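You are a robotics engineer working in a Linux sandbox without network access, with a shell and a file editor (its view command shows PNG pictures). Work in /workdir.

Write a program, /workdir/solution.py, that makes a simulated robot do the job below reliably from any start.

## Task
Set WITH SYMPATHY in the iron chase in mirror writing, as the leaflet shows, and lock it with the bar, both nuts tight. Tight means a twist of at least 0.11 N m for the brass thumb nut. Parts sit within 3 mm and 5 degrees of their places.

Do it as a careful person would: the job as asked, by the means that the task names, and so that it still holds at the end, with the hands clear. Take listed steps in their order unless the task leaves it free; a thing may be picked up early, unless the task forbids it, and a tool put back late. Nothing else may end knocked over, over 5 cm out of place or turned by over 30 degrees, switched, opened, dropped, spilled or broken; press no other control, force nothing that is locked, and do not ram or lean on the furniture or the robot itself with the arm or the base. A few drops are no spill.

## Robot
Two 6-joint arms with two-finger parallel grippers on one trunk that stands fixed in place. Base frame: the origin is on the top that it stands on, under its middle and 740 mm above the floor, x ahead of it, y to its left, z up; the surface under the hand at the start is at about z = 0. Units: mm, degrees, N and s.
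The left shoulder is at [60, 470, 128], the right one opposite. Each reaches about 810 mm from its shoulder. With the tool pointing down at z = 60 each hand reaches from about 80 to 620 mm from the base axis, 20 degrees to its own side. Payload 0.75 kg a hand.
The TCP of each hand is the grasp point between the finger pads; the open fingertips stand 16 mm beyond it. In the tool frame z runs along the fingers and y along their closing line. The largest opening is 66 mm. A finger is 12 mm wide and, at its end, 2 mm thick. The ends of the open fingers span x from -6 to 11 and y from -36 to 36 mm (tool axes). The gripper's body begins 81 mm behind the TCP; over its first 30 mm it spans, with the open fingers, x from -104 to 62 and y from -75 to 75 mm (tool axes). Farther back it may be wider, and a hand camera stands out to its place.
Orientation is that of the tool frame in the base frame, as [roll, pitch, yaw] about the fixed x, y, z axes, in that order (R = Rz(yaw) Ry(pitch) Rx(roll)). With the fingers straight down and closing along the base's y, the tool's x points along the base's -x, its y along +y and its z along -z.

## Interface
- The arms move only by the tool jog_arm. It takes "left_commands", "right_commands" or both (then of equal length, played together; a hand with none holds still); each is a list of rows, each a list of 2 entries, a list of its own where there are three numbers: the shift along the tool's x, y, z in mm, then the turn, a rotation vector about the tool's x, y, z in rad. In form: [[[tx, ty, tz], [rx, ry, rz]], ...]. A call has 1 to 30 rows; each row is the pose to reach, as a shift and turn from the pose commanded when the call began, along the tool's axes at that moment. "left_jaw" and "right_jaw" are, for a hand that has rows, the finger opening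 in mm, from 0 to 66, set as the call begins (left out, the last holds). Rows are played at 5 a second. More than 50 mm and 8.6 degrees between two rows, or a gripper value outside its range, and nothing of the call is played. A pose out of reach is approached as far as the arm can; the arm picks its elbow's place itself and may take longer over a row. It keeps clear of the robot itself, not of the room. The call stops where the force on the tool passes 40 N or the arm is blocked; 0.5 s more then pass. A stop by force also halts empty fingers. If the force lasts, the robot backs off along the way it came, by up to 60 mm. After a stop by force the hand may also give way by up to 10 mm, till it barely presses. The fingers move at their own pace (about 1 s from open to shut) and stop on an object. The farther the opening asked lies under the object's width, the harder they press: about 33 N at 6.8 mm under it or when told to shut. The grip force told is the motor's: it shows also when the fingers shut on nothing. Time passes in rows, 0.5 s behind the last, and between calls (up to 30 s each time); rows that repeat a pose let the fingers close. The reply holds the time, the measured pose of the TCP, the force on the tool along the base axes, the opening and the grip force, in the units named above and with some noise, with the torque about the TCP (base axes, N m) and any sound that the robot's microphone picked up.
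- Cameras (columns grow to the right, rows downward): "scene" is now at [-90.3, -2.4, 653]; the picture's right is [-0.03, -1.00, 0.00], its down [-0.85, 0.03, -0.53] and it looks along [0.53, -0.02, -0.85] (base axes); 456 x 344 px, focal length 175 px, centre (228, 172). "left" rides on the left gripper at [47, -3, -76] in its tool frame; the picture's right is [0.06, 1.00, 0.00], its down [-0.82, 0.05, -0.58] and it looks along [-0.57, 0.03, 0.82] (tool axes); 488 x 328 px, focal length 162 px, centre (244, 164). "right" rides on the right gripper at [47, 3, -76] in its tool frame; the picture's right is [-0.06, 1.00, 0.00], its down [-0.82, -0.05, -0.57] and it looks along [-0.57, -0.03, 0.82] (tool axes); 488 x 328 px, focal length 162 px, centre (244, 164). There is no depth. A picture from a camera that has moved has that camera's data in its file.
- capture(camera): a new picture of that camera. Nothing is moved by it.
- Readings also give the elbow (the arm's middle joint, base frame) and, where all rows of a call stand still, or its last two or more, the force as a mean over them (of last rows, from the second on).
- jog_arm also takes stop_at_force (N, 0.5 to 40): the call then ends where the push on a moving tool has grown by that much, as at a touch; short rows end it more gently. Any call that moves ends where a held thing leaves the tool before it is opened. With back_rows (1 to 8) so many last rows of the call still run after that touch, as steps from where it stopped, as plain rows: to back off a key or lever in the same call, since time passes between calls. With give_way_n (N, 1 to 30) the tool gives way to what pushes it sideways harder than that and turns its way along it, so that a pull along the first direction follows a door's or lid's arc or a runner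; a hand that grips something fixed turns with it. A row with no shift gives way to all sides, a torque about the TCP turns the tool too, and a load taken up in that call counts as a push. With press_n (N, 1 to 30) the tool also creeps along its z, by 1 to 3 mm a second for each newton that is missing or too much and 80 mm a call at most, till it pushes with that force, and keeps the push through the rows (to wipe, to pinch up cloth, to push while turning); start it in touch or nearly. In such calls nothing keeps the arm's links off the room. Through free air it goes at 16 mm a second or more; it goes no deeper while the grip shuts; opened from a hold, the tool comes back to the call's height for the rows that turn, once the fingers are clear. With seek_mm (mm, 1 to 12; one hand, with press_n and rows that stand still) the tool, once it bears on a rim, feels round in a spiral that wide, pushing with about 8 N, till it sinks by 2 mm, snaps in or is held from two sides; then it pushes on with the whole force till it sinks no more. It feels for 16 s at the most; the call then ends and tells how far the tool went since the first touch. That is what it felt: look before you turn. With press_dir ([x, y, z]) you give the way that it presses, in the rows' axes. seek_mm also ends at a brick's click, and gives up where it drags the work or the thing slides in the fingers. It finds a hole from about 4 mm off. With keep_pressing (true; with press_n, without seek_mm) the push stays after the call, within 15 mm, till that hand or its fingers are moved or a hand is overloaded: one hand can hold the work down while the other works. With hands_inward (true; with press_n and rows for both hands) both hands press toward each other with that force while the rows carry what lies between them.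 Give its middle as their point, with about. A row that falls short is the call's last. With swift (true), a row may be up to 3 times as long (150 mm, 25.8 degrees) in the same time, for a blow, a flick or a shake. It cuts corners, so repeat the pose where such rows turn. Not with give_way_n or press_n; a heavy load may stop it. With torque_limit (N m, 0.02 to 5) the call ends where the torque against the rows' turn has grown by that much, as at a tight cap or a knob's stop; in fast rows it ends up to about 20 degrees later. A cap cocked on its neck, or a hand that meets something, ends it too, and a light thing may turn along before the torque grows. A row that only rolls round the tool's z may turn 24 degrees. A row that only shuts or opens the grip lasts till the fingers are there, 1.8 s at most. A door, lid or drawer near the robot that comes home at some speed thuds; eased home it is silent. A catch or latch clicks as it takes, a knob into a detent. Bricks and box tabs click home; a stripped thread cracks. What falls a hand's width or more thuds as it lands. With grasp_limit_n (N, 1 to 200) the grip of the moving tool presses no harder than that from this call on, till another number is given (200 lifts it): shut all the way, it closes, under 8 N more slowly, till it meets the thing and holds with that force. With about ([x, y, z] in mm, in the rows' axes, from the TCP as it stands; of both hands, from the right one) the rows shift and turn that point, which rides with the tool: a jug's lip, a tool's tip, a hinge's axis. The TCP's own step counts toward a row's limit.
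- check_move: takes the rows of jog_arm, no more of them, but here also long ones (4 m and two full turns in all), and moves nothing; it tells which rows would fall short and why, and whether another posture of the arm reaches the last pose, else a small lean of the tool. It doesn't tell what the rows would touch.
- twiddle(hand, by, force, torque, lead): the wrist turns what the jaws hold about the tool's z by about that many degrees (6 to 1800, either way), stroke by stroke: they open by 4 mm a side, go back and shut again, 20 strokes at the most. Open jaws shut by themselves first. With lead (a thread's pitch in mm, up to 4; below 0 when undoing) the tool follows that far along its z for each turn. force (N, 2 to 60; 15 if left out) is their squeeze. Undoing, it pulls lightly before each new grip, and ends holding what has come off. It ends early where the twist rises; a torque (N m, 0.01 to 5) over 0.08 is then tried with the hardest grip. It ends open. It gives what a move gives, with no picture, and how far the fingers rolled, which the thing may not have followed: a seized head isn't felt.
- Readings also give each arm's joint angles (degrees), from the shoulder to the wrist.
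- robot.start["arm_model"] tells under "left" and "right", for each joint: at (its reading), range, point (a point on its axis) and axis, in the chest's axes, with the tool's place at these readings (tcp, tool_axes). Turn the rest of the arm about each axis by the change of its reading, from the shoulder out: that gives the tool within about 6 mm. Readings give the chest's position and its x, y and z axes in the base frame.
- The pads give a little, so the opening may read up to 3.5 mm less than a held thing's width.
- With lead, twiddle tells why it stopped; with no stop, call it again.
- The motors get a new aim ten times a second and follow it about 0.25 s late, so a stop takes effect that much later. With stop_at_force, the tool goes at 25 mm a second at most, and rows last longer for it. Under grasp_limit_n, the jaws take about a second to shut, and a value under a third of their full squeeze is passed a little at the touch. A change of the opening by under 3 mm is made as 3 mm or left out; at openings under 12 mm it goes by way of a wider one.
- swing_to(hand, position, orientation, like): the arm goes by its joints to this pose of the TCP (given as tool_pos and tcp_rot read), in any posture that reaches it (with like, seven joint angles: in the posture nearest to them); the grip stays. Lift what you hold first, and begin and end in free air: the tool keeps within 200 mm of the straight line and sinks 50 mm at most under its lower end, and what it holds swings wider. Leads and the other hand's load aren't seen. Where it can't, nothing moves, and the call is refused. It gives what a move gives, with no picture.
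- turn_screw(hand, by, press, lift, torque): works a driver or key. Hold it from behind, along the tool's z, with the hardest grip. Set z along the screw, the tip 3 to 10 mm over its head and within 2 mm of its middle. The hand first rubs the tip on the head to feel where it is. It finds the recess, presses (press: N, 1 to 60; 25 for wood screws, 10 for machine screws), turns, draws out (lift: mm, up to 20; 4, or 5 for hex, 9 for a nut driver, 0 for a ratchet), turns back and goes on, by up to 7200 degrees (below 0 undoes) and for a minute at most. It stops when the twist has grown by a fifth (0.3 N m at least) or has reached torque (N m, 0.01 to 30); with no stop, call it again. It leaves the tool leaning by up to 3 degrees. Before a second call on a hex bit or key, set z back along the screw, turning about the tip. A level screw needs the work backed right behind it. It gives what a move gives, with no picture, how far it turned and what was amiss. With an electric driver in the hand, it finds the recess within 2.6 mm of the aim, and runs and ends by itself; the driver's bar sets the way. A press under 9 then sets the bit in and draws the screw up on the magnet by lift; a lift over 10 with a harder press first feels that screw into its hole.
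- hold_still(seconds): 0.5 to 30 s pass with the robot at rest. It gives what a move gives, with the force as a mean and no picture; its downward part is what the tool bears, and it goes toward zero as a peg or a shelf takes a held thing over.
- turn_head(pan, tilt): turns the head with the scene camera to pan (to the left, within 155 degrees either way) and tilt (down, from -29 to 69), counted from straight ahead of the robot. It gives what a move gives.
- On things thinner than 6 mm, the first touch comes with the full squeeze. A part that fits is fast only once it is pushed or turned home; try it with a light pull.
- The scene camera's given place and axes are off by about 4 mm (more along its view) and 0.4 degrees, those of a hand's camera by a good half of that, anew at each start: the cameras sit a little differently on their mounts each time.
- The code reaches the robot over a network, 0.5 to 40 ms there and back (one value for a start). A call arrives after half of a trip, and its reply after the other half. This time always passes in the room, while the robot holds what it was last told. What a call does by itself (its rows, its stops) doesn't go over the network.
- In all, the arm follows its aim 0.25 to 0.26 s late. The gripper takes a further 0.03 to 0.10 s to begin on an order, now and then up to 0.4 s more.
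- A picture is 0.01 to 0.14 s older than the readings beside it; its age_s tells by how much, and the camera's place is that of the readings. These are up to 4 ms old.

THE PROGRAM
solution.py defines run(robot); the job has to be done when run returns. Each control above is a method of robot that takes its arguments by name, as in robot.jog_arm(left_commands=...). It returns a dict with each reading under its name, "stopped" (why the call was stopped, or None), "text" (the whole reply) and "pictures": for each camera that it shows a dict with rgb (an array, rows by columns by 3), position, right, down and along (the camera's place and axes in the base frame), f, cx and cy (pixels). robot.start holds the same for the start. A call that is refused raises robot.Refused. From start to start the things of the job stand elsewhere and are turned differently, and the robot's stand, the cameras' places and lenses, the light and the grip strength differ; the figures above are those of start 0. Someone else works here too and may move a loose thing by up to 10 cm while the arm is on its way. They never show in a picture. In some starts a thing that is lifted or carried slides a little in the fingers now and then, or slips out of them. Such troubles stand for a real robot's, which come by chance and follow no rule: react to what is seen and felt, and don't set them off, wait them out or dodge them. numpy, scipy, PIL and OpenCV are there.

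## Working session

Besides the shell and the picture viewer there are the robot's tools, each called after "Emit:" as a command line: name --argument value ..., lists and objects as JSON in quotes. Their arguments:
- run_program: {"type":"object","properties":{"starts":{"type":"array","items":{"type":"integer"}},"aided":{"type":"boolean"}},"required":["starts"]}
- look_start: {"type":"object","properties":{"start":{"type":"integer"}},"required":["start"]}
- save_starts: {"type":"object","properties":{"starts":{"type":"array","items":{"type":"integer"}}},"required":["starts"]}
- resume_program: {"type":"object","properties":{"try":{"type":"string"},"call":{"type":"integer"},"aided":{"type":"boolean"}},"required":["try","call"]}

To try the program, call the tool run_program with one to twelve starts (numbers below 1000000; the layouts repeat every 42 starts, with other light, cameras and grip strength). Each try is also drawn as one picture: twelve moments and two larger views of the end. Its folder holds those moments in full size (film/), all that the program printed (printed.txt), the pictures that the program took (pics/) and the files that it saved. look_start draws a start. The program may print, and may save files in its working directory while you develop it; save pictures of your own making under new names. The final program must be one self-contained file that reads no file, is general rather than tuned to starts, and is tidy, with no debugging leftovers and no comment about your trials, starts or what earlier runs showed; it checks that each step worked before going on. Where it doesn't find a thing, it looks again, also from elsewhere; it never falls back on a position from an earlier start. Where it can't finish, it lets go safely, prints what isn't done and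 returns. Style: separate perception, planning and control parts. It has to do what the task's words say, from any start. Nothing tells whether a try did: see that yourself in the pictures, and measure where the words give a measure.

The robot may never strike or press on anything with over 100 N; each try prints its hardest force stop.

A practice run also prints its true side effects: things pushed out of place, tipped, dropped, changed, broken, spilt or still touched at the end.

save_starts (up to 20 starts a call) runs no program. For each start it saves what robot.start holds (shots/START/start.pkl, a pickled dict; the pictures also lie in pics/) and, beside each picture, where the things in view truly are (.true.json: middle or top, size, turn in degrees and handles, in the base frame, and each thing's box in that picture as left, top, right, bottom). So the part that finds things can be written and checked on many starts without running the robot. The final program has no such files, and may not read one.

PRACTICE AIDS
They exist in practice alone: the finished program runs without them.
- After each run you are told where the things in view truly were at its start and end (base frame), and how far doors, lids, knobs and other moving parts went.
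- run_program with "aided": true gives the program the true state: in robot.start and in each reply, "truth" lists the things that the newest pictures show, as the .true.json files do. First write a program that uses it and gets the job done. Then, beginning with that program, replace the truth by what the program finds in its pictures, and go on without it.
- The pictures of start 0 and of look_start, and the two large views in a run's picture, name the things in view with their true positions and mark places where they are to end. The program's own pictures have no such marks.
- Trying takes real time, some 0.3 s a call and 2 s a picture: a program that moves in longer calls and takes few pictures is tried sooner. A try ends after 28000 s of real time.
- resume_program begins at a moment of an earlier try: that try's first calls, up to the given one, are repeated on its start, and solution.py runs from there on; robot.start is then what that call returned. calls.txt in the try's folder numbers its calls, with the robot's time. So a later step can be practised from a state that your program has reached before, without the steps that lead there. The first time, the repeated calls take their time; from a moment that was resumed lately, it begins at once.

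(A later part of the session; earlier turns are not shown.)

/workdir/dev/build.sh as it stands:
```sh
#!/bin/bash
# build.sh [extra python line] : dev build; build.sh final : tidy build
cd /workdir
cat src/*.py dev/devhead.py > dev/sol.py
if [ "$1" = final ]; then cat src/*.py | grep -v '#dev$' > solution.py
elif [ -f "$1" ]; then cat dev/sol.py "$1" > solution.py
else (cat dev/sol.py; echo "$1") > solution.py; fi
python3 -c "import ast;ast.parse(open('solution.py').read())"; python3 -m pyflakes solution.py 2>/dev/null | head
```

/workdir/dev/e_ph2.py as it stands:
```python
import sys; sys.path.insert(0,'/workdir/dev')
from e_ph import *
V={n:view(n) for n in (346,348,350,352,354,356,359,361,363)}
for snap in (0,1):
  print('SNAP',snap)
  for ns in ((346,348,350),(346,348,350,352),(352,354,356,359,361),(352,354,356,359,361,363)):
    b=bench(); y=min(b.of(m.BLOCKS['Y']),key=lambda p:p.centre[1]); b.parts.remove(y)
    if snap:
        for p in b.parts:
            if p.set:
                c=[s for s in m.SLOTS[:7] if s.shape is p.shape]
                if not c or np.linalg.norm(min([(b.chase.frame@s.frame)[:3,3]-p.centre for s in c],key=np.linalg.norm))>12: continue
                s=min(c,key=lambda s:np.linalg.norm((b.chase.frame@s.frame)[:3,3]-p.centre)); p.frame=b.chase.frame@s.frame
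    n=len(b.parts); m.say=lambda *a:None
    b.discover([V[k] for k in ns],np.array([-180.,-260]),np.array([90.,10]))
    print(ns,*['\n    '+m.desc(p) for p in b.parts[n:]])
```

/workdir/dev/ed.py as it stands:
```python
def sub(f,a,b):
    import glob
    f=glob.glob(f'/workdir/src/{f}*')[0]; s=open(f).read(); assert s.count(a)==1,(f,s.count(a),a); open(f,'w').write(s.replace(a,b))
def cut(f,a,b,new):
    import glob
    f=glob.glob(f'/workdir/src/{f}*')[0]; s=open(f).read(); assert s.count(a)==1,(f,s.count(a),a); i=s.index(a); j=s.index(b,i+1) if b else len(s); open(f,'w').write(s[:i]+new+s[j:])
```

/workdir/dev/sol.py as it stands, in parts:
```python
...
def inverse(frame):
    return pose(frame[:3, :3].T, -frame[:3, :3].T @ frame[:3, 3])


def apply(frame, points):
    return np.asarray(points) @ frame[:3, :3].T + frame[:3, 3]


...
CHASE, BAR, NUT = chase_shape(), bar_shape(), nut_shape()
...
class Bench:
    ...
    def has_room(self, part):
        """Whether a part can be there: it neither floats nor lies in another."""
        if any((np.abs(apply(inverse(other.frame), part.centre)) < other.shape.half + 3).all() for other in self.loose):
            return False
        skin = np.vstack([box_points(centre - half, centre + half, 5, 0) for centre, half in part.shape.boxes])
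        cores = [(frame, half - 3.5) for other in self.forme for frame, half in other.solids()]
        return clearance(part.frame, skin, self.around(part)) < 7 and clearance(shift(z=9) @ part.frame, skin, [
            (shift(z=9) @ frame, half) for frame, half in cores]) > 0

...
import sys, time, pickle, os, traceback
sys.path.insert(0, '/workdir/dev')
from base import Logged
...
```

```bash
cd /workdir; python3 - <<'E'
import sys; sys.path.insert(0,'/workdir/dev')
from ed import *
sub('40','''        if any((np.abs(apply(inverse(other.frame), part.centre)) < other.shape.half + 3).all() for other in self.loose):
            return False
''','''        if any((np.abs(apply(inverse(other.frame), part.centre)) < other.shape.half + 3 * (not other.set)).all()
               for other in self.parts if other.shape is not CHASE):
            return False
''')
E
cat src/*.py dev/devhead.py > dev/sol.py
echo "stale scenery cache"; python3 dev/e_ph2.py 2>&1 | tail -40 > tmp/a.txt &
sed 's/^    n=len(b.parts); /    [setattr(v,"scenery",None) for v in V.values()]; n=len(b.parts); /' dev/e_ph2.py > dev/e_ph4.py; python3 dev/e_ph4.py > tmp/b.txt 2>&1; wait; cat tmp/a.txt; echo "fresh"; cat tmp/b.txt; grep -n "has_room" src/*.py | cut -c1-150
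```

```text
stale scenery cache
SNAP 0
(346, 348, 350) 
    I(-5.6,-84.0,48.9) y88 t89 m0.45 g5 v3? 
    Y(-4.8,-213.4,22.5) y-84 t0 m0.83 g35 v3F? 
    I(-141.9,-11.0,33.5) y-132 t41 m0.46 g4 v2?
(346, 348, 350, 352) 
    Y(-4.8,-213.4,22.5) y-84 t0 m0.83 g44 v4F? 
    I(-143.0,-9.0,29.0) y50 t139 m0.48 g5 v3? 
    I(-167.4,-173.4,23.9) y98 t41 m0.49 g3 v1?
(352, 354, 356, 359, 361) 
    Y(-4.6,-213.4,22.5) y-84 t0 m0.77 g76 v4F?
(352, 354, 356, 359, 361, 363) 
    Y(-4.6,-213.6,22.5) y-84 t0 m0.80 g123 v5F?
SNAP 1
(346, 348, 350) 
    I(-147.1,3.8,25.9) y152 t98 m0.48 g4 v2? 
    Y(-4.8,-213.4,22.5) y-84 t0 m0.83 g35 v3F?
(346, 348, 350, 352) 
    Y(-4.8,-213.4,22.5) y-84 t0 m0.83 g43 v4F? 
    I(-140.6,-3.8,33.7) y-3 t74 m0.38 g0 v3?
(352, 354, 356, 359, 361) 
    Y(-4.6,-213.4,22.5) y-84 t0 m0.77 g76 v4F?
(352, 354, 356, 359, 361, 363) 
    Y(-4.6,-213.6,22.5) y-84 t0 m0.80 g123 v5F?
fresh
SNAP 0
(346, 348, 350) 
    I(-5.6,-84.0,48.9) y88 t89 m0.45 g5 v3? 
    Y(-4.8,-213.4,22.5) y-84 t0 m0.83 g35 v3F? 
    I(-141.9,-11.0,33.5) y-132 t41 m0.46 g4 v2?
(346, 348, 350, 352) 
    Y(-4.8,-213.4,22.5) y-84 t0 m0.83 g44 v4F? 
    I(-143.0,-9.0,29.0) y50 t139 m0.48 g5 v3? 
    I(-167.4,-173.4,23.9) y98 t41 m0.49 g3 v1?
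(352, 354, 356, 359, 361) 
    Y(-4.6,-213.4,22.5) y-84 t0 m0.77 g76 v4F?
(352, 354, 356, 359, 361, 363) 
    Y(-4.6,-213.6,22.5) y-84 t0 m0.80 g123 v5F?
SNAP 1
(346, 348, 350) 
    I(-144.0,1.8,29.1) y165 t76 m0.35 g-1 v2? 
    Y(-4.8,-213.4,22.5) y-84 t0 m0.83 g35 v3F?
(346, 348, 350, 352) 
    I(-144.8,3.5,28.4) y157 t81 m0.45 g3 v2? 
    Y(-4.8,-213.4,22.5) y-84 t0 m0.82 g42 v4F?
(352, 354, 356, 359, 361) 
    Y(-4.6,-213.4,22.5) y-84 t0 m0.77 g76 v4F?
(352, 354, 356, 359, 361, 363) 
    Y(-4.6,-213.6,22.5) y-84 t0 m0.80 g123 v5F?
src/40_parts.py:446:        return self._best_of(filter(self.has_room, spot_glyphs(views, place, solids)), views, solids)
src/40_parts.py:484:    def has_room(self, part):
src/40_parts.py:533:                say('   seed', shape and shape.name, place, f'{fits[index]:.2f}', part and desc(part), part and self.has_room(part
src/40_parts.py:536:                if part and part.match > enough and self.has_room(part):
src/60_plan.py:245:        def has_room(move):
src/60_plan.py:257:            yield from itertools.islice(filter(has_room, sorted(moves, key=lambda move: move.cost)[:600]), 12)
src/80_job.py:152:        if best and best.match > 0.42 and self.bench.has_room(best):
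```

```bash
cd /workdir; dev/build.sh final; grep -c '#dev' solution.py; awk 'length>120' solution.py | wc -l; python3 dev/unused.py; diff tmp/final_060.py solution.py; cp solution.py tmp/final_064.py; cp -r src tmp/src_064; md5sum solution.py
```

```text
0
0
unused import numpy
undefined set()
1194c1194,1195
<         if any((np.abs(apply(inverse(other.frame), part.centre)) < other.shape.half + 3).all() for other in self.loose):
---
>         if any((np.abs(apply(inverse(other.frame), part.centre)) < other.shape.half + 3 * (not other.set)).all()
>                for other in self.parts if other.shape is not CHASE):
1200a1202,1205
>     def is_doubtful(self, part):
>         """Whether a part is unread, or one of more than there are of its kind."""
>         return not part.sure or len(self.of(part.shape)) > NEEDED[part.shape]
> 
2103a2109
>         """Books a part as set. A strip has packed what was set before it."""
2104a2111,2112
>         for packed, slot in zip(self.filled[:index], SLOTS) if part.shape is STRIP else ():
>             packed.frame = self.bench.chase.frame @ slot.frame
2425a2434,2444
>     def reconsider(self, part):
>         """A part that can't be gripped may need an arm folded tighter, lie otherwise or not be there at all.
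> 
>         One that stays in doubt is forgotten; it is found afresh when it is needed."""
>         for arm in self.scout.arms:
>             arm.elbow_room = max(arm.elbow_room - 0.8 * DEG, -0.4 * DEG)
>         if part and part.studies > 2 and self.bench.is_doubtful(part):
>             self.bench.parts.remove(part)
>         elif part:
>             self.scout.study(part)
> 
2427c2446
<         """Makes a move. Without one, the wanted part may not lie as it is thought to, or need an arm folded tighter."""
---
>         """Makes a move, if one was found for the wanted part."""
2429,2432c2448
<             for arm in self.scout.arms:
<                 arm.elbow_room = max(arm.elbow_room - 0.8 * DEG, -0.4 * DEG)
<             if wanted:
<                 self.scout.study(wanted)
---
>             self.reconsider(wanted)
2489,2490c2505,2506
<         doubtful = [part for part in self.bench.loose if part.shape.colour == shape.colour == WOOD
<                     and (not part.sure or len(self.bench.of(part.shape)) > NEEDED[part.shape])]
---
>         doubtful = [part for part in self.bench.loose
>                     if part.shape.colour == shape.colour == WOOD and self.bench.is_doubtful(part)]
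c9258f16a32acd7925a109cc565a2202  solution.py
```

Emit:
run_program --starts '[5073,5074,5075,5076,5077,5078,5079,5080,5081,5082,5083,5084]'

```text
start 5073: the program ran to its end; ended at 977 s after 811 calls; force stops 0; side effects: none; picture: runs/064_start5073/film.png
truly, at the start (base frame, mm): iron chase middle [297.0, 35.0, 26.0], turned -90.0 degrees; butterfly block middle [155.0, -166.0, 12.0], turned 7.0 degrees; letter w block middle [294.0, 331.0, 23.0], turned -170.0 degrees; letter i block middle [457.0, -6.0, 23.0], turned 57.0 degrees; letter t block middle [365.0, 238.0, 23.0], turned 11.0 degrees; letter h block middle [147.0, -96.0, 12.0], turned -150.0 degrees; butterfly block middle [298.0, 447.0, 19.0], turned 55.0 degrees; letter s block middle [389.0, 174.0, 23.0], turned 80.0 degrees; letter y block middle [450.0, -301.0, 23.0], turned -40.0 degrees; letter m block middle [315.0, 257.0, 23.0], turned -93.0 degrees; letter p block middle [155.0, -213.0, 12.0], turned 96.0 degrees; letter a block middle [175.0, 376.0, 12.0], turned 45.0 degrees; letter t block middle [353.0, -195.0, 23.0], turned -95.0 degrees; letter h block middle [249.0, 162.0, 23.0], turned 81.0 degrees; letter y block middle [150.0, -268.0, 12.0], turned 62.0 degrees; spacing strip middle [438.0, 333.0, 18.0], turned -30.0 degrees
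truly, at the end (base frame, mm): iron chase middle [297.0, 35.0, 26.0], turned -90.0 degrees; butterfly block middle [335.0, 97.0, 29.0], turned -90.0 degrees; letter w block middle [335.0, 7.0, 29.0], turned -90.0 degrees; letter i block middle [335.0, 28.0, 29.0], turned 90.0 degrees; letter t block middle [291.0, 67.0, 29.0], turned -90.0 degrees; letter h block middle [291.0, 87.0, 29.0], turned -90.0 degrees; butterfly block middle [335.0, -30.0, 29.0], turned -90.0 degrees; letter s block middle [291.0, -43.0, 29.0], turned -90.0 degrees; letter y block middle [291.0, -23.0, 29.0], turned -90.0 degrees; letter m block middle [291.0, 1.0, 29.0], turned -90.0 degrees; letter p block middle [291.0, 24.0, 29.0], turned -90.0 degrees; letter a block middle [291.0, 46.0, 29.0], turned -90.0 degrees; letter t block middle [335.0, 43.0, 29.0], turned -90.0 degrees; letter h block middle [335.0, 64.0, 29.0], turned -90.0 degrees; letter y block middle [291.0, 109.0, 29.0], turned -90.0 degrees; spacing strip middle [313.0, 34.0, 24.0], turned 90.0 degrees
Trying again: left arm stopped in row 10 (left hand): the held thing left the tool.
A nut is tightened to 0.24 N m.
A nut is tightened to 0.23 N m.
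Set and locked.

start 5074: the program ran to its end; ended at 989 s after 801 calls; force stops 0; side effects: none; picture: runs/064_start5074/film.png
truly, at the start (base frame, mm): iron chase middle [298.0, -15.0, 26.0], turned -90.0 degrees; butterfly block middle [174.0, -373.0, 12.0], turned -170.0 degrees; letter w block middle [345.0, 363.0, 23.0], turned 145.0 degrees; letter i block middle [363.0, -165.0, 23.0], turned 56.0 degrees; letter t block middle [423.0, 222.0, 23.0], turned -108.0 degrees; letter h block middle [180.0, -53.0, 12.0], turned 41.0 degrees; butterfly block middle [310.0, 303.0, 23.0], turned -12.0 degrees; letter s block middle [226.0, 117.0, 23.0], turned 173.0 degrees; letter y block middle [389.0, -271.0, 23.0], turned 51.0 degrees; letter m block middle [329.0, 234.0, 23.0], turned -137.0 degrees; letter p block middle [175.0, -249.0, 12.0], turned 173.0 degrees; letter a block middle [180.0, 335.0, 12.0], turned 125.0 degrees; letter t block middle [342.0, -271.0, 23.0], turned 29.0 degrees; letter h block middle [174.0, 229.0, 11.0], turned -160.0 degrees; letter y block middle [169.0, -312.0, 12.0], turned -156.0 degrees; spacing strip middle [460.0, 287.0, 18.0], turned 171.0 degrees
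truly, at the end (base frame, mm): iron chase middle [298.0, -15.0, 26.0], turned -90.0 degrees; butterfly block middle [336.0, 49.0, 29.0], turned -90.0 degrees; letter w block middle [336.0, -42.0, 29.0], turned -90.0 degrees; letter i block middle [336.0, -22.0, 29.0], turned -90.0 degrees; letter t block middle [336.0, -6.0, 29.0], turned -90.0 degrees; letter h block middle [336.0, 14.0, 29.0], turned -90.0 degrees; butterfly block middle [335.0, -79.0, 29.0], turned -90.0 degrees; letter s block middle [291.0, -92.0, 29.0], turned -90.0 degrees; letter y block middle [291.0, -73.0, 29.0], turned -90.0 degrees; letter m block middle [292.0, -49.0, 29.0], turned -90.0 degrees; letter p block middle [292.0, -25.0, 29.0], turned -90.0 degrees; letter a block middle [292.0, -4.0, 29.0], turned -90.0 degrees; letter t block middle [292.0, 17.0, 29.0], turned -90.0 degrees; letter h block middle [292.0, 38.0, 29.0], turned -90.0 degrees; letter y block middle [292.0, 60.0, 29.0], turned -90.0 degrees; spacing strip middle [270.0, -15.0, 24.0], turned -90.0 degrees
Trying again: the W was not where it had been seen.
A nut is tightened to 0.28 N m.
A nut is tightened to 0.24 N m.
Set and locked.

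start 5075: the program ran to its end; ended at 981 s after 827 calls; force stops 0; side effects: none; picture: runs/064_start5075/film.png
truly, at the start (base frame, mm): iron chase middle [298.0, 135.0, 26.0], turned -90.0 degrees; butterfly block middle [248.0, -134.0, 23.0], turned 125.0 degrees; letter w block middle [342.0, 500.0, 23.0], turned 109.0 degrees; letter i block middle [465.0, 138.0, 23.0], turned 33.0 degrees; letter t block middle [335.0, 270.0, 23.0], turned -9.0 degrees; letter h block middle [173.0, -202.0, 12.0], turned 145.0 degrees; butterfly block middle [177.0, 507.0, 12.0], turned -90.0 degrees; letter s block middle [215.0, 301.0, 23.0], turned 107.0 degrees; letter y block middle [373.0, -119.0, 23.0], turned -125.0 degrees; letter m block middle [422.0, 328.0, 23.0], turned -51.0 degrees; letter p block middle [167.0, -250.0, 12.0], turned 10.0 degrees; letter a block middle [313.0, 561.0, 12.0], turned -101.0 degrees; letter t block middle [368.0, -168.0, 23.0], turned 28.0 degrees; letter h block middle [245.0, 357.0, 23.0], turned -82.0 degrees; letter y block middle [259.0, -216.0, 23.0], turned -10.0 degrees; spacing strip middle [446.0, 400.0, 18.0], turned 8.0 degrees
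truly, at the end (base frame, mm): iron chase middle [298.0, 134.0, 26.0], turned -90.0 degrees; butterfly block middle [335.0, 70.0, 29.0], turned -90.0 degrees; letter w block middle [336.0, 107.0, 29.0], turned -90.0 degrees; letter i block middle [336.0, 127.0, 29.0], turned -90.0 degrees; letter t block middle [336.0, 143.0, 29.0], turned -90.0 degrees; letter h block middle [292.0, 187.0, 29.0], turned -90.0 degrees; butterfly block middle [336.0, 197.0, 29.0], turned -90.0 degrees; letter s block middle [291.0, 57.0, 29.0], turned -90.0 degrees; letter y block middle [292.0, 209.0, 29.0], turned -90.0 degrees; letter m block middle [292.0, 100.0, 29.0], turned -90.0 degrees; letter p block middle [292.0, 124.0, 29.0], turned -90.0 degrees; letter a block middle [292.0, 145.0, 29.0], turned -90.0 degrees; letter t block middle [292.0, 166.0, 29.0], turned -90.0 degrees; letter h block middle [336.0, 163.0, 29.0], turned -90.0 degrees; letter y block middle [291.0, 76.0, 29.0], turned -90.0 degrees; spacing strip middle [314.0, 133.0, 24.0], turned 90.0 degrees
Trying again: the butterfly has turned in the fingers.
Trying again: the P met something on its way.
A nut is tightened to 0.23 N m.
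A nut is tightened to 0.26 N m.
Set and locked.

start 5076: the program ran to its end; ended at 1248 s after 1080 calls; force stops 0; side effects: none; picture: runs/064_start5076/film.png
truly, at the start (base frame, mm): iron chase middle [298.0, -15.0, 26.0], turned -90.0 degrees; butterfly block middle [213.0, -171.0, 23.0], turned -121.0 degrees; letter w block middle [185.0, 272.0, 17.0], turned -87.0 degrees; letter i block middle [470.0, -15.0, 23.0], turned 51.0 degrees; letter t block middle [258.0, 123.0, 23.0], turned -123.0 degrees; letter h block middle [171.0, 8.0, 11.0], turned -32.0 degrees; butterfly block middle [292.0, 410.0, 12.0], turned 155.0 degrees; letter s block middle [182.0, 198.0, 9.0], turned 32.0 degrees; letter y block middle [343.0, -324.0, 23.0], turned -94.0 degrees; letter m block middle [213.0, 130.0, 23.0], turned 89.0 degrees; letter p block middle [164.0, -375.0, 12.0], turned 96.0 degrees; letter a block middle [175.0, 358.0, 15.0], turned 111.0 degrees; letter t block middle [315.0, -383.0, 23.0], turned -154.0 degrees; letter h block middle [191.0, 79.0, 19.0], turned -44.0 degrees; letter y block middle [175.0, -226.0, 12.0], turned -93.0 degrees; spacing strip middle [458.0, 341.0, 18.0], turned 112.0 degrees
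truly, at the end (base frame, mm): iron chase middle [298.0, -15.0, 26.0], turned -90.0 degrees; butterfly block middle [335.0, -79.0, 29.0], turned -90.0 degrees; letter w block middle [335.0, -43.0, 29.0], turned -90.0 degrees; letter i block middle [335.0, -22.0, 29.0], turned 90.0 degrees; letter t block middle [291.0, 17.0, 29.0], turned -90.0 degrees; letter h block middle [291.0, 37.0, 29.0], turned -90.0 degrees; butterfly block middle [335.0, 47.0, 29.0], turned -90.0 degrees; letter s block middle [291.0, -93.0, 29.0], turned -90.0 degrees; letter y block middle [291.0, -73.0, 29.0], turned -90.0 degrees; letter m block middle [291.0, -49.0, 29.0], turned -90.0 degrees; letter p block middle [291.0, -26.0, 29.0], turned -90.0 degrees; letter a block middle [291.0, -4.0, 29.0], turned -90.0 degrees; letter t block middle [335.0, -7.0, 29.0], turned -90.0 degrees; letter h block middle [335.0, 14.0, 29.0], turned -90.0 degrees; letter y block middle [291.0, 60.0, 29.0], turned -90.0 degrees; spacing strip middle [269.0, -16.0, 24.0], turned -90.0 degrees
Trying again: the H was not where it had been seen.
A nut is tightened to 0.27 N m.
A nut is tightened to 0.28 N m.
Set and locked.

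start 5077: the program ran to its end; ended at 952 s after 741 calls; force stops 0; side effects: none; picture: runs/064_start5077/film.png
truly, at the start (base frame, mm): iron chase middle [284.0, -76.0, 26.0], turned -78.0 degrees; butterfly block middle [157.0, -291.0, 12.0], turned -114.0 degrees; letter w block middle [170.0, 229.0, 12.0], turned 143.0 degrees; letter i block middle [430.0, -213.0, 23.0], turned 140.0 degrees; letter t block middle [419.0, 105.0, 23.0], turned 156.0 degrees; letter h block middle [217.0, -248.0, 23.0], turned 49.0 degrees; butterfly block middle [251.0, 322.0, 23.0], turned 6.0 degrees; letter s block middle [300.0, 129.0, 23.0], turned -113.0 degrees; letter y block middle [414.0, -288.0, 23.0], turned 23.0 degrees; letter m block middle [272.0, 201.0, 23.0], turned 82.0 degrees; letter p block middle [166.0, -65.0, 12.0], turned 46.0 degrees; letter a block middle [176.0, 317.0, 12.0], turned -152.0 degrees; letter t block middle [460.0, -349.0, 23.0], turned -50.0 degrees; letter h block middle [369.0, 77.0, 23.0], turned 141.0 degrees; letter y block middle [178.0, -358.0, 12.0], turned -155.0 degrees; spacing strip middle [458.0, 195.0, 18.0], turned -3.0 degrees
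truly, at the end (base frame, mm): iron chase middle [284.0, -76.0, 26.0], turned -78.0 degrees; butterfly block middle [334.0, -131.0, 29.0], turned -78.0 degrees; letter w block middle [326.0, -95.0, 29.0], turned -78.0 degrees; letter i block middle [322.0, -75.0, 29.0], turned 102.0 degrees; letter t block middle [271.0, -46.0, 29.0], turned -78.0 degrees; letter h block middle [314.0, -40.0, 29.0], turned -78.0 degrees; butterfly block middle [307.0, -7.0, 29.0], turned -78.0 degrees; letter s block middle [293.0, -153.0, 29.0], turned -78.0 degrees; letter y block middle [289.0, -134.0, 29.0], turned -78.0 degrees; letter m block middle [284.0, -111.0, 29.0], turned -78.0 degrees; letter p block middle [279.0, -88.0, 29.0], turned -78.0 degrees; letter a block middle [275.0, -66.0, 29.0], turned -78.0 degrees; letter t block middle [319.0, -60.0, 29.0], turned -78.0 degrees; letter h block middle [266.0, -26.0, 29.0], turned -78.0 degrees; letter y block middle [262.0, -4.0, 29.0], turned -78.0 degrees; spacing strip middle [256.0, -82.0, 24.0], turned -78.0 degrees
Trying again: left arm stopped in row 6 (left hand): the held thing left the tool.
A nut is tightened to 0.27 N m.
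A nut is tightened to 0.25 N m.
Set and locked.

start 5078: the program ran to its end; ended at 1111 s after 999 calls; force stops 0; side effects: none; picture: runs/064_start5078/film.png
truly, at the start (base frame, mm): iron chase middle [298.0, 135.0, 26.0], turned -90.0 degrees; butterfly block middle [171.0, 121.0, 12.0], turned 137.0 degrees; letter w block middle [209.0, 421.0, 23.0], turned 114.0 degrees; letter i block middle [466.0, -64.0, 23.0], turned -78.0 degrees; letter t block middle [432.0, 297.0, 23.0], turned -13.0 degrees; letter h block middle [204.0, 63.0, 23.0], turned -91.0 degrees; butterfly block middle [271.0, 470.0, 23.0], turned -169.0 degrees; letter s block middle [254.0, 332.0, 23.0], turned 90.0 degrees; letter y block middle [321.0, -228.0, 23.0], turned -125.0 degrees; letter m block middle [373.0, 301.0, 23.0], turned -129.0 degrees; letter p block middle [179.0, -48.0, 10.0], turned -1.0 degrees; letter a block middle [227.0, 564.0, 12.0], turned 123.0 degrees; letter t block middle [366.0, -92.0, 23.0], turned -141.0 degrees; letter h block middle [241.0, 374.0, 23.0], turned -76.0 degrees; letter y block middle [250.0, -261.0, 23.0], turned 34.0 degrees; spacing strip middle [417.0, 487.0, 18.0], turned -38.0 degrees
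truly, at the end (base frame, mm): iron chase middle [298.0, 134.0, 26.0], turned -90.0 degrees; butterfly block middle [336.0, 197.0, 29.0], turned -90.0 degrees; letter w block middle [336.0, 107.0, 29.0], turned -90.0 degrees; letter i block middle [336.0, 127.0, 29.0], turned -90.0 degrees; letter t block middle [336.0, 143.0, 29.0], turned -90.0 degrees; letter h block middle [292.0, 188.0, 29.0], turned -90.0 degrees; butterfly block middle [336.0, 70.0, 29.0], turned -90.0 degrees; letter s block middle [292.0, 57.0, 29.0], turned -90.0 degrees; letter y block middle [292.0, 209.0, 29.0], turned -90.0 degrees; letter m block middle [292.0, 100.0, 29.0], turned -90.0 degrees; letter p block middle [292.0, 124.0, 29.0], turned -90.0 degrees; letter a block middle [292.0, 146.0, 29.0], turned -90.0 degrees; letter t block middle [292.0, 167.0, 29.0], turned -90.0 degrees; letter h block middle [336.0, 163.0, 29.0], turned -90.0 degrees; letter y block middle [292.0, 76.0, 29.0], turned -90.0 degrees; spacing strip middle [314.0, 133.0, 24.0], turned 90.0 degrees
Trying again: the W was not where it had been seen.
Trying again: the P was not where it had been seen.
A nut is tightened to 0.25 N m.
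A nut is tightened to 0.28 N m.
Set and locked.

start 5079: the program ran to its end; ended at 1017 s after 823 calls; force stops 0; side effects: none; picture: runs/064_start5079/film.png
truly, at the start (base frame, mm): iron chase middle [298.0, 135.0, 26.0], turned -90.0 degrees; butterfly block middle [225.0, -98.0, 23.0], turned 34.0 degrees; letter w block middle [183.0, 397.0, 16.0], turned 3.0 degrees; letter i block middle [420.0, 3.0, 23.0], turned 167.0 degrees; letter t block middle [261.0, 303.0, 23.0], turned 29.0 degrees; letter h block middle [167.0, -259.0, 12.0], turned 126.0 degrees; butterfly block middle [254.0, 554.0, 18.0], turned -137.0 degrees; letter s block middle [406.0, 372.0, 23.0], turned 40.0 degrees; letter y block middle [441.0, -226.0, 23.0], turned 39.0 degrees; letter m block middle [312.0, 338.0, 23.0], turned 25.0 degrees; letter p block middle [275.0, -190.0, 23.0], turned 140.0 degrees; letter a block middle [182.0, 523.0, 17.0], turned -102.0 degrees; letter t block middle [422.0, -149.0, 23.0], turned -82.0 degrees; letter h block middle [263.0, 368.0, 23.0], turned -3.0 degrees; letter y block middle [202.0, 35.0, 23.0], turned 178.0 degrees; spacing strip middle [446.0, 478.0, 18.0], turned 48.0 degrees
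truly, at the end (base frame, mm): iron chase middle [298.0, 134.0, 26.0], turned -90.0 degrees; butterfly block middle [336.0, 197.0, 29.0], turned -90.0 degrees; letter w block middle [335.0, 107.0, 29.0], turned -90.0 degrees; letter i block middle [335.0, 128.0, 29.0], turned 90.0 degrees; letter t block middle [335.0, 143.0, 29.0], turned -90.0 degrees; letter h block middle [292.0, 188.0, 29.0], turned -90.0 degrees; butterfly block middle [335.0, 70.0, 29.0], turned -90.0 degrees; letter s block middle [291.0, 57.0, 29.0], turned -90.0 degrees; letter y block middle [292.0, 210.0, 29.0], turned -90.0 degrees; letter m block middle [291.0, 101.0, 29.0], turned -90.0 degrees; letter p block middle [291.0, 125.0, 29.0], turned -90.0 degrees; letter a block middle [291.0, 146.0, 29.0], turned -90.0 degrees; letter t block middle [292.0, 167.0, 29.0], turned -90.0 degrees; letter h block middle [336.0, 164.0, 29.0], turned -90.0 degrees; letter y block middle [291.0, 77.0, 29.0], turned -90.0 degrees; spacing strip middle [313.0, 134.0, 24.0], turned 90.0 degrees
A nut is tightened to 0.26 N m.
A nut is tightened to 0.32 N m.
Set and locked.

start 5080: the program ran to its end; ended at 980 s after 815 calls; force stops 0; side effects: none; picture: runs/064_start5080/film.png
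truly, at the start (base frame, mm): iron chase middle [297.0, 135.0, 26.0], turned -90.0 degrees; butterfly block middle [233.0, -63.0, 23.0], turned 68.0 degrees; letter w block middle [185.0, 428.0, 18.0], turned -133.0 degrees; letter i block middle [467.0, 181.0, 23.0], turned -125.0 degrees; letter t block middle [427.0, 249.0, 23.0], turned 175.0 degrees; letter h block middle [186.0, 84.0, 18.0], turned 111.0 degrees; butterfly block middle [315.0, 524.0, 23.0], turned -152.0 degrees; letter s block middle [172.0, 310.0, 15.0], turned 102.0 degrees; letter y block middle [416.0, -254.0, 23.0], turned -177.0 degrees; letter m block middle [329.0, 344.0, 23.0], turned 33.0 degrees; letter p block middle [210.0, -7.0, 23.0], turned -121.0 degrees; letter a block middle [239.0, 560.0, 12.0], turned -126.0 degrees; letter t block middle [292.0, -114.0, 23.0], turned 0.0 degrees; letter h block middle [253.0, 302.0, 23.0], turned -146.0 degrees; letter y block middle [166.0, -148.0, 12.0], turned 95.0 degrees; spacing strip middle [415.0, 461.0, 18.0], turned -81.0 degrees
truly, at the end (base frame, mm): iron chase middle [298.0, 134.0, 26.0], turned -90.0 degrees; butterfly block middle [335.0, 197.0, 29.0], turned -90.0 degrees; letter w block middle [335.0, 107.0, 29.0], turned -90.0 degrees; letter i block middle [335.0, 127.0, 29.0], turned 90.0 degrees; letter t block middle [335.0, 143.0, 29.0], turned -90.0 degrees; letter h block middle [291.0, 187.0, 29.0], turned -90.0 degrees; butterfly block middle [335.0, 70.0, 29.0], turned -90.0 degrees; letter s block middle [291.0, 57.0, 29.0], turned -90.0 degrees; letter y block middle [291.0, 76.0, 29.0], turned -90.0 degrees; letter m block middle [291.0, 101.0, 29.0], turned -90.0 degrees; letter p block middle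 [291.0, 124.0, 29.0], turned -90.0 degrees; letter a block middle [291.0, 146.0, 29.0], turned -90.0 degrees; letter t block middle [291.0, 167.0, 29.0], turned -90.0 degrees; letter h block middle [335.0, 163.0, 29.0], turned -90.0 degrees; letter y block middle [291.0, 209.0, 29.0], turned -90.0 degrees; spacing strip middle [313.0, 133.0, 24.0], turned 90.0 degrees
Trying again: the W has turned in the fingers.
A nut is tightened to 0.24 N m.
A nut is tightened to 0.24 N m.
Set and locked.

start 5081: the program ran to its end; ended at 1348 s after 1093 calls; force stops 0; side effects: none; picture: runs/064_start5081/film.png
truly, at the start (base frame, mm): iron chase middle [298.0, 35.0, 26.0], turned -90.0 degrees; butterfly block middle [185.0, -143.0, 18.0], turned 67.0 degrees; letter w block middle [245.0, 324.0, 23.0], turned -91.0 degrees; letter i block middle [363.0, -94.0, 23.0], turned 31.0 degrees; letter t block middle [213.0, 202.0, 23.0], turned -127.0 degrees; letter h block middle [250.0, -198.0, 23.0], turned 152.0 degrees; butterfly block middle [170.0, 368.0, 12.0], turned 112.0 degrees; letter s block middle [174.0, 99.0, 15.0], turned 107.0 degrees; letter y block middle [396.0, -342.0, 23.0], turned -108.0 degrees; letter m block middle [300.0, 309.0, 23.0], turned 162.0 degrees; letter p block middle [170.0, -95.0, 10.0], turned -164.0 degrees; letter a block middle [293.0, 463.0, 12.0], turned 42.0 degrees; letter t block middle [305.0, -344.0, 23.0], turned 130.0 degrees; letter h block middle [289.0, 233.0, 23.0], turned 140.0 degrees; letter y block middle [269.0, -124.0, 23.0], turned -147.0 degrees; spacing strip middle [446.0, 351.0, 18.0], turned -52.0 degrees
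truly, at the end (base frame, mm): iron chase middle [298.0, 34.0, 26.0], turned -90.0 degrees; butterfly block middle [335.0, 97.0, 29.0], turned -90.0 degrees; letter w block middle [335.0, 7.0, 29.0], turned -90.0 degrees; letter i block middle [335.0, 28.0, 29.0], turned 90.0 degrees; letter t block middle [335.0, 43.0, 29.0], turned -90.0 degrees; letter h block middle [291.0, 88.0, 29.0], turned -90.0 degrees; butterfly block middle [335.0, -30.0, 29.0], turned -90.0 degrees; letter s block middle [291.0, -43.0, 29.0], turned -90.0 degrees; letter y block middle [291.0, 110.0, 29.0], turned -90.0 degrees; letter m block middle [291.0, 1.0, 29.0], turned -90.0 degrees; letter p block middle [291.0, 25.0, 29.0], turned -90.0 degrees; letter a block middle [291.0, 46.0, 29.0], turned -90.0 degrees; letter t block middle [291.0, 68.0, 29.0], turned -90.0 degrees; letter h block middle [335.0, 64.0, 29.0], turned -90.0 degrees; letter y block middle [291.0, -23.0, 29.0], turned -90.0 degrees; spacing strip middle [313.0, 34.0, 24.0], turned 90.0 degrees
Trying again: the bar would not go on.
A nut is tightened to 0.24 N m.
A nut is tightened to 0.24 N m.
Set and locked.

start 5082: the program ran to its end; ended at 1012 s after 809 calls; force stops 0; side effects: none; picture: runs/064_start5082/film.png
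truly, at the start (base frame, mm): iron chase middle [297.0, 35.0, 26.0], turned -90.0 degrees; butterfly block middle [219.0, -358.0, 23.0], turned -98.0 degrees; letter w block middle [169.0, 309.0, 12.0], turned 58.0 degrees; letter i block middle [366.0, -172.0, 23.0], turned -158.0 degrees; letter t block middle [304.0, 192.0, 23.0], turned 179.0 degrees; letter h block middle [236.0, -108.0, 23.0], turned -139.0 degrees; butterfly block middle [264.0, 457.0, 18.0], turned -118.0 degrees; letter s block middle [218.0, 183.0, 23.0], turned 167.0 degrees; letter y block middle [338.0, -239.0, 23.0], turned 2.0 degrees; letter m block middle [201.0, 124.0, 23.0], turned 168.0 degrees; letter p block middle [158.0, -366.0, 12.0], turned -95.0 degrees; letter a block middle [266.0, 375.0, 23.0], turned 10.0 degrees; letter t block middle [464.0, -191.0, 23.0], turned 59.0 degrees; letter h block middle [431.0, 168.0, 23.0], turned -179.0 degrees; letter y block middle [158.0, -75.0, 12.0], turned -166.0 degrees; spacing strip middle [422.0, 315.0, 18.0], turned -123.0 degrees
truly, at the end (base frame, mm): iron chase middle [297.0, 34.0, 26.0], turned -90.0 degrees; butterfly block middle [335.0, -29.0, 29.0], turned -90.0 degrees; letter w block middle [334.0, 7.0, 29.0], turned -90.0 degrees; letter i block middle [334.0, 28.0, 29.0], turned 90.0 degrees; letter t block middle [334.0, 43.0, 29.0], turned -90.0 degrees; letter h block middle [290.0, 88.0, 29.0], turned -90.0 degrees; butterfly block middle [334.0, 98.0, 29.0], turned -90.0 degrees; letter s block middle [291.0, -43.0, 29.0], turned -90.0 degrees; letter y block middle [291.0, -23.0, 29.0], turned -90.0 degrees; letter m block middle [290.0, 1.0, 29.0], turned -90.0 degrees; letter p block middle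 [290.0, 24.0, 29.0], turned -90.0 degrees; letter a block middle [290.0, 46.0, 29.0], turned -90.0 degrees; letter t block middle [290.0, 67.0, 29.0], turned -90.0 degrees; letter h block middle [334.0, 64.0, 29.0], turned -90.0 degrees; letter y block middle [290.0, 110.0, 29.0], turned -90.0 degrees; spacing strip middle [312.0, 34.0, 24.0], turned -90.0 degrees
Trying again: left arm stopped in row 7 (left hand): the held thing left the tool.
A nut is tightened to 0.29 N m.
A nut is tightened to 0.25 N m.
Set and locked.

start 5083: the program ran to its end; ended at 1066 s after 892 calls; force stops 0; side effects: none; picture: runs/064_start5083/film.png
truly, at the start (base frame, mm): iron chase middle [298.0, 35.0, 26.0], turned -90.0 degrees; butterfly block middle [155.0, -265.0, 12.0], turned -42.0 degrees; letter w block middle [158.0, 322.0, 12.0], turned -112.0 degrees; letter i block middle [281.0, -116.0, 23.0], turned 146.0 degrees; letter t block middle [436.0, 175.0, 23.0], turned 101.0 degrees; letter h block middle [171.0, -319.0, 11.0], turned -2.0 degrees; butterfly block middle [293.0, 360.0, 23.0], turned 80.0 degrees; letter s block middle [289.0, 253.0, 23.0], turned 91.0 degrees; letter y block middle [296.0, -229.0, 23.0], turned -162.0 degrees; letter m block middle [342.0, 307.0, 23.0], turned -170.0 degrees; letter p block middle [151.0, 23.0, 12.0], turned -172.0 degrees; letter a block middle [238.0, 454.0, 12.0], turned -22.0 degrees; letter t block middle [447.0, -250.0, 23.0], turned 76.0 degrees; letter h block middle [226.0, 245.0, 23.0], turned 53.0 degrees; letter y block middle [181.0, -147.0, 12.0], turned 69.0 degrees; spacing strip middle [462.0, 312.0, 18.0], turned -146.0 degrees
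truly, at the end (base frame, mm): iron chase middle [298.0, 36.0, 26.0], turned -90.0 degrees; butterfly block middle [335.0, -29.0, 29.0], turned -90.0 degrees; letter w block middle [335.0, 8.0, 29.0], turned -90.0 degrees; letter i block middle [335.0, 28.0, 29.0], turned 90.0 degrees; letter t block middle [336.0, 44.0, 29.0], turned -90.0 degrees; letter h block middle [292.0, 89.0, 29.0], turned -90.0 degrees; butterfly block middle [336.0, 99.0, 29.0], turned -90.0 degrees; letter s block middle [291.0, -42.0, 29.0], turned -90.0 degrees; letter y block middle [291.0, -22.0, 29.0], turned -90.0 degrees; letter m block middle [291.0, 2.0, 29.0], turned -90.0 degrees; letter p block middle [291.0, 26.0, 29.0], turned -90.0 degrees; letter a block middle [292.0, 47.0, 29.0], turned -90.0 degrees; letter t block middle [292.0, 69.0, 29.0], turned -90.0 degrees; letter h block middle [336.0, 65.0, 29.0], turned -90.0 degrees; letter y block middle [292.0, 111.0, 29.0], turned -90.0 degrees; spacing strip middle [314.0, 35.0, 24.0], turned -90.0 degrees
A nut is tightened to 0.25 N m.
A nut is tightened to 0.25 N m.
Set and locked.

start 5084: the program ran to its end; ended at 1136 s after 938 calls; force stops 0; side effects: none; picture: runs/064_start5084/film.png
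truly, at the start (base frame, mm): iron chase middle [297.0, 85.0, 26.0], turned -90.0 degrees; butterfly block middle [225.0, -70.0, 23.0], turned 57.0 degrees; letter w block middle [189.0, 371.0, 19.0], turned 113.0 degrees; letter i block middle [346.0, -82.0, 23.0], turned -171.0 degrees; letter t block middle [431.0, 324.0, 23.0], turned -94.0 degrees; letter h block middle [154.0, -67.0, 12.0], turned 143.0 degrees; butterfly block middle [180.0, 437.0, 12.0], turned 88.0 degrees; letter s block middle [284.0, 234.0, 23.0], turned -26.0 degrees; letter y block middle [292.0, -233.0, 23.0], turned -156.0 degrees; letter m block middle [334.0, 274.0, 23.0], turned -79.0 degrees; letter p block middle [170.0, -245.0, 12.0], turned 84.0 degrees; letter a block middle [187.0, 507.0, 12.0], turned -6.0 degrees; letter t block middle [502.0, -168.0, 10.0], turned 4.0 degrees; letter h block middle [218.0, 292.0, 23.0], turned -161.0 degrees; letter y block middle [248.0, -345.0, 11.0], turned 39.0 degrees; spacing strip middle [381.0, 435.0, 18.0], turned -111.0 degrees
truly, at the end (base frame, mm): iron chase middle [298.0, 85.0, 26.0], turned -90.0 degrees; butterfly block middle [335.0, 21.0, 29.0], turned -90.0 degrees; letter w block middle [335.0, 57.0, 29.0], turned -90.0 degrees; letter i block middle [335.0, 78.0, 29.0], turned 90.0 degrees; letter t block middle [336.0, 93.0, 29.0], turned -90.0 degrees; letter h block middle [292.0, 137.0, 29.0], turned -90.0 degrees; butterfly block middle [336.0, 147.0, 29.0], turned -90.0 degrees; letter s block middle [291.0, 7.0, 29.0], turned -90.0 degrees; letter y block middle [291.0, 27.0, 29.0], turned -90.0 degrees; letter m block middle [291.0, 51.0, 29.0], turned -90.0 degrees; letter p block middle [291.0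, 74.0, 29.0], turned -90.0 degrees; letter a block middle [292.0, 96.0, 29.0], turned -90.0 degrees; letter t block middle [292.0, 117.0, 29.0], turned -90.0 degrees; letter h block middle [336.0, 114.0, 29.0], turned -90.0 degrees; letter y block middle [292.0, 160.0, 29.0], turned -90.0 degrees; spacing strip middle [313.0, 84.0, 24.0], turned -90.0 degrees
Trying again: the bar does not go down.
A nut is tightened to 0.24 N m.
A nut is tightened to 0.25 N m.
Set and locked.
```

```bash
cd /workdir; md5sum solution.py tmp/final_064.py; cat dev/ends.py; python3 dev/ends.py 64 || python3 dev/ends.py 064; ls -la tmp/o.png
```

```text
c9258f16a32acd7925a109cc565a2202  solution.py
c9258f16a32acd7925a109cc565a2202  tmp/final_064.py
import sys,glob,cv2,numpy as np
# ends.py RUN : crop of the chase in the last film frame of each start
ims=[]
for d in sorted(glob.glob('runs/%03d_start*'%int(sys.argv[1]))):
    f=sorted(glob.glob(d+'/film/11_*'))[-1]
    im=cv2.imread(f); h,w=im.shape[:2]
    hsv=cv2.cvtColor(im,cv2.COLOR_BGR2HSV)
    g=((hsv[...,0]>50)&(hsv[...,0]<100)&(hsv[...,1]>60)).astype(np.uint8)
    n,l,st,c=cv2.connectedComponentsWithStats(g)
    k=1+np.argmax(st[1:,4]); x,y,ww,hh=st[k,:4]
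    cx,cy=x+ww//2,y+hh//2
    r=int(w*0.11)
    c=im[max(cy-r*2//3,0):cy+r*2//3,max(cx-r,0):cx+r]
    c=cv2.resize(c,(360,240),interpolation=cv2.INTER_CUBIC)
    cv2.putText(c,d.split('start')[1],(4,14),0,.5,(0,255,255),1)
    ims.append(c)
while len(ims)%4: ims.append(np.zeros_like(ims[0]))
cv2.imwrite('tmp/o.png',np.vstack([np.hstack(ims[i:i+4]) for i in range(0,len(ims),4)]))
-rw-r--r-- 1 agent agent 1030050 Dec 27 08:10 tmp/o.png
```

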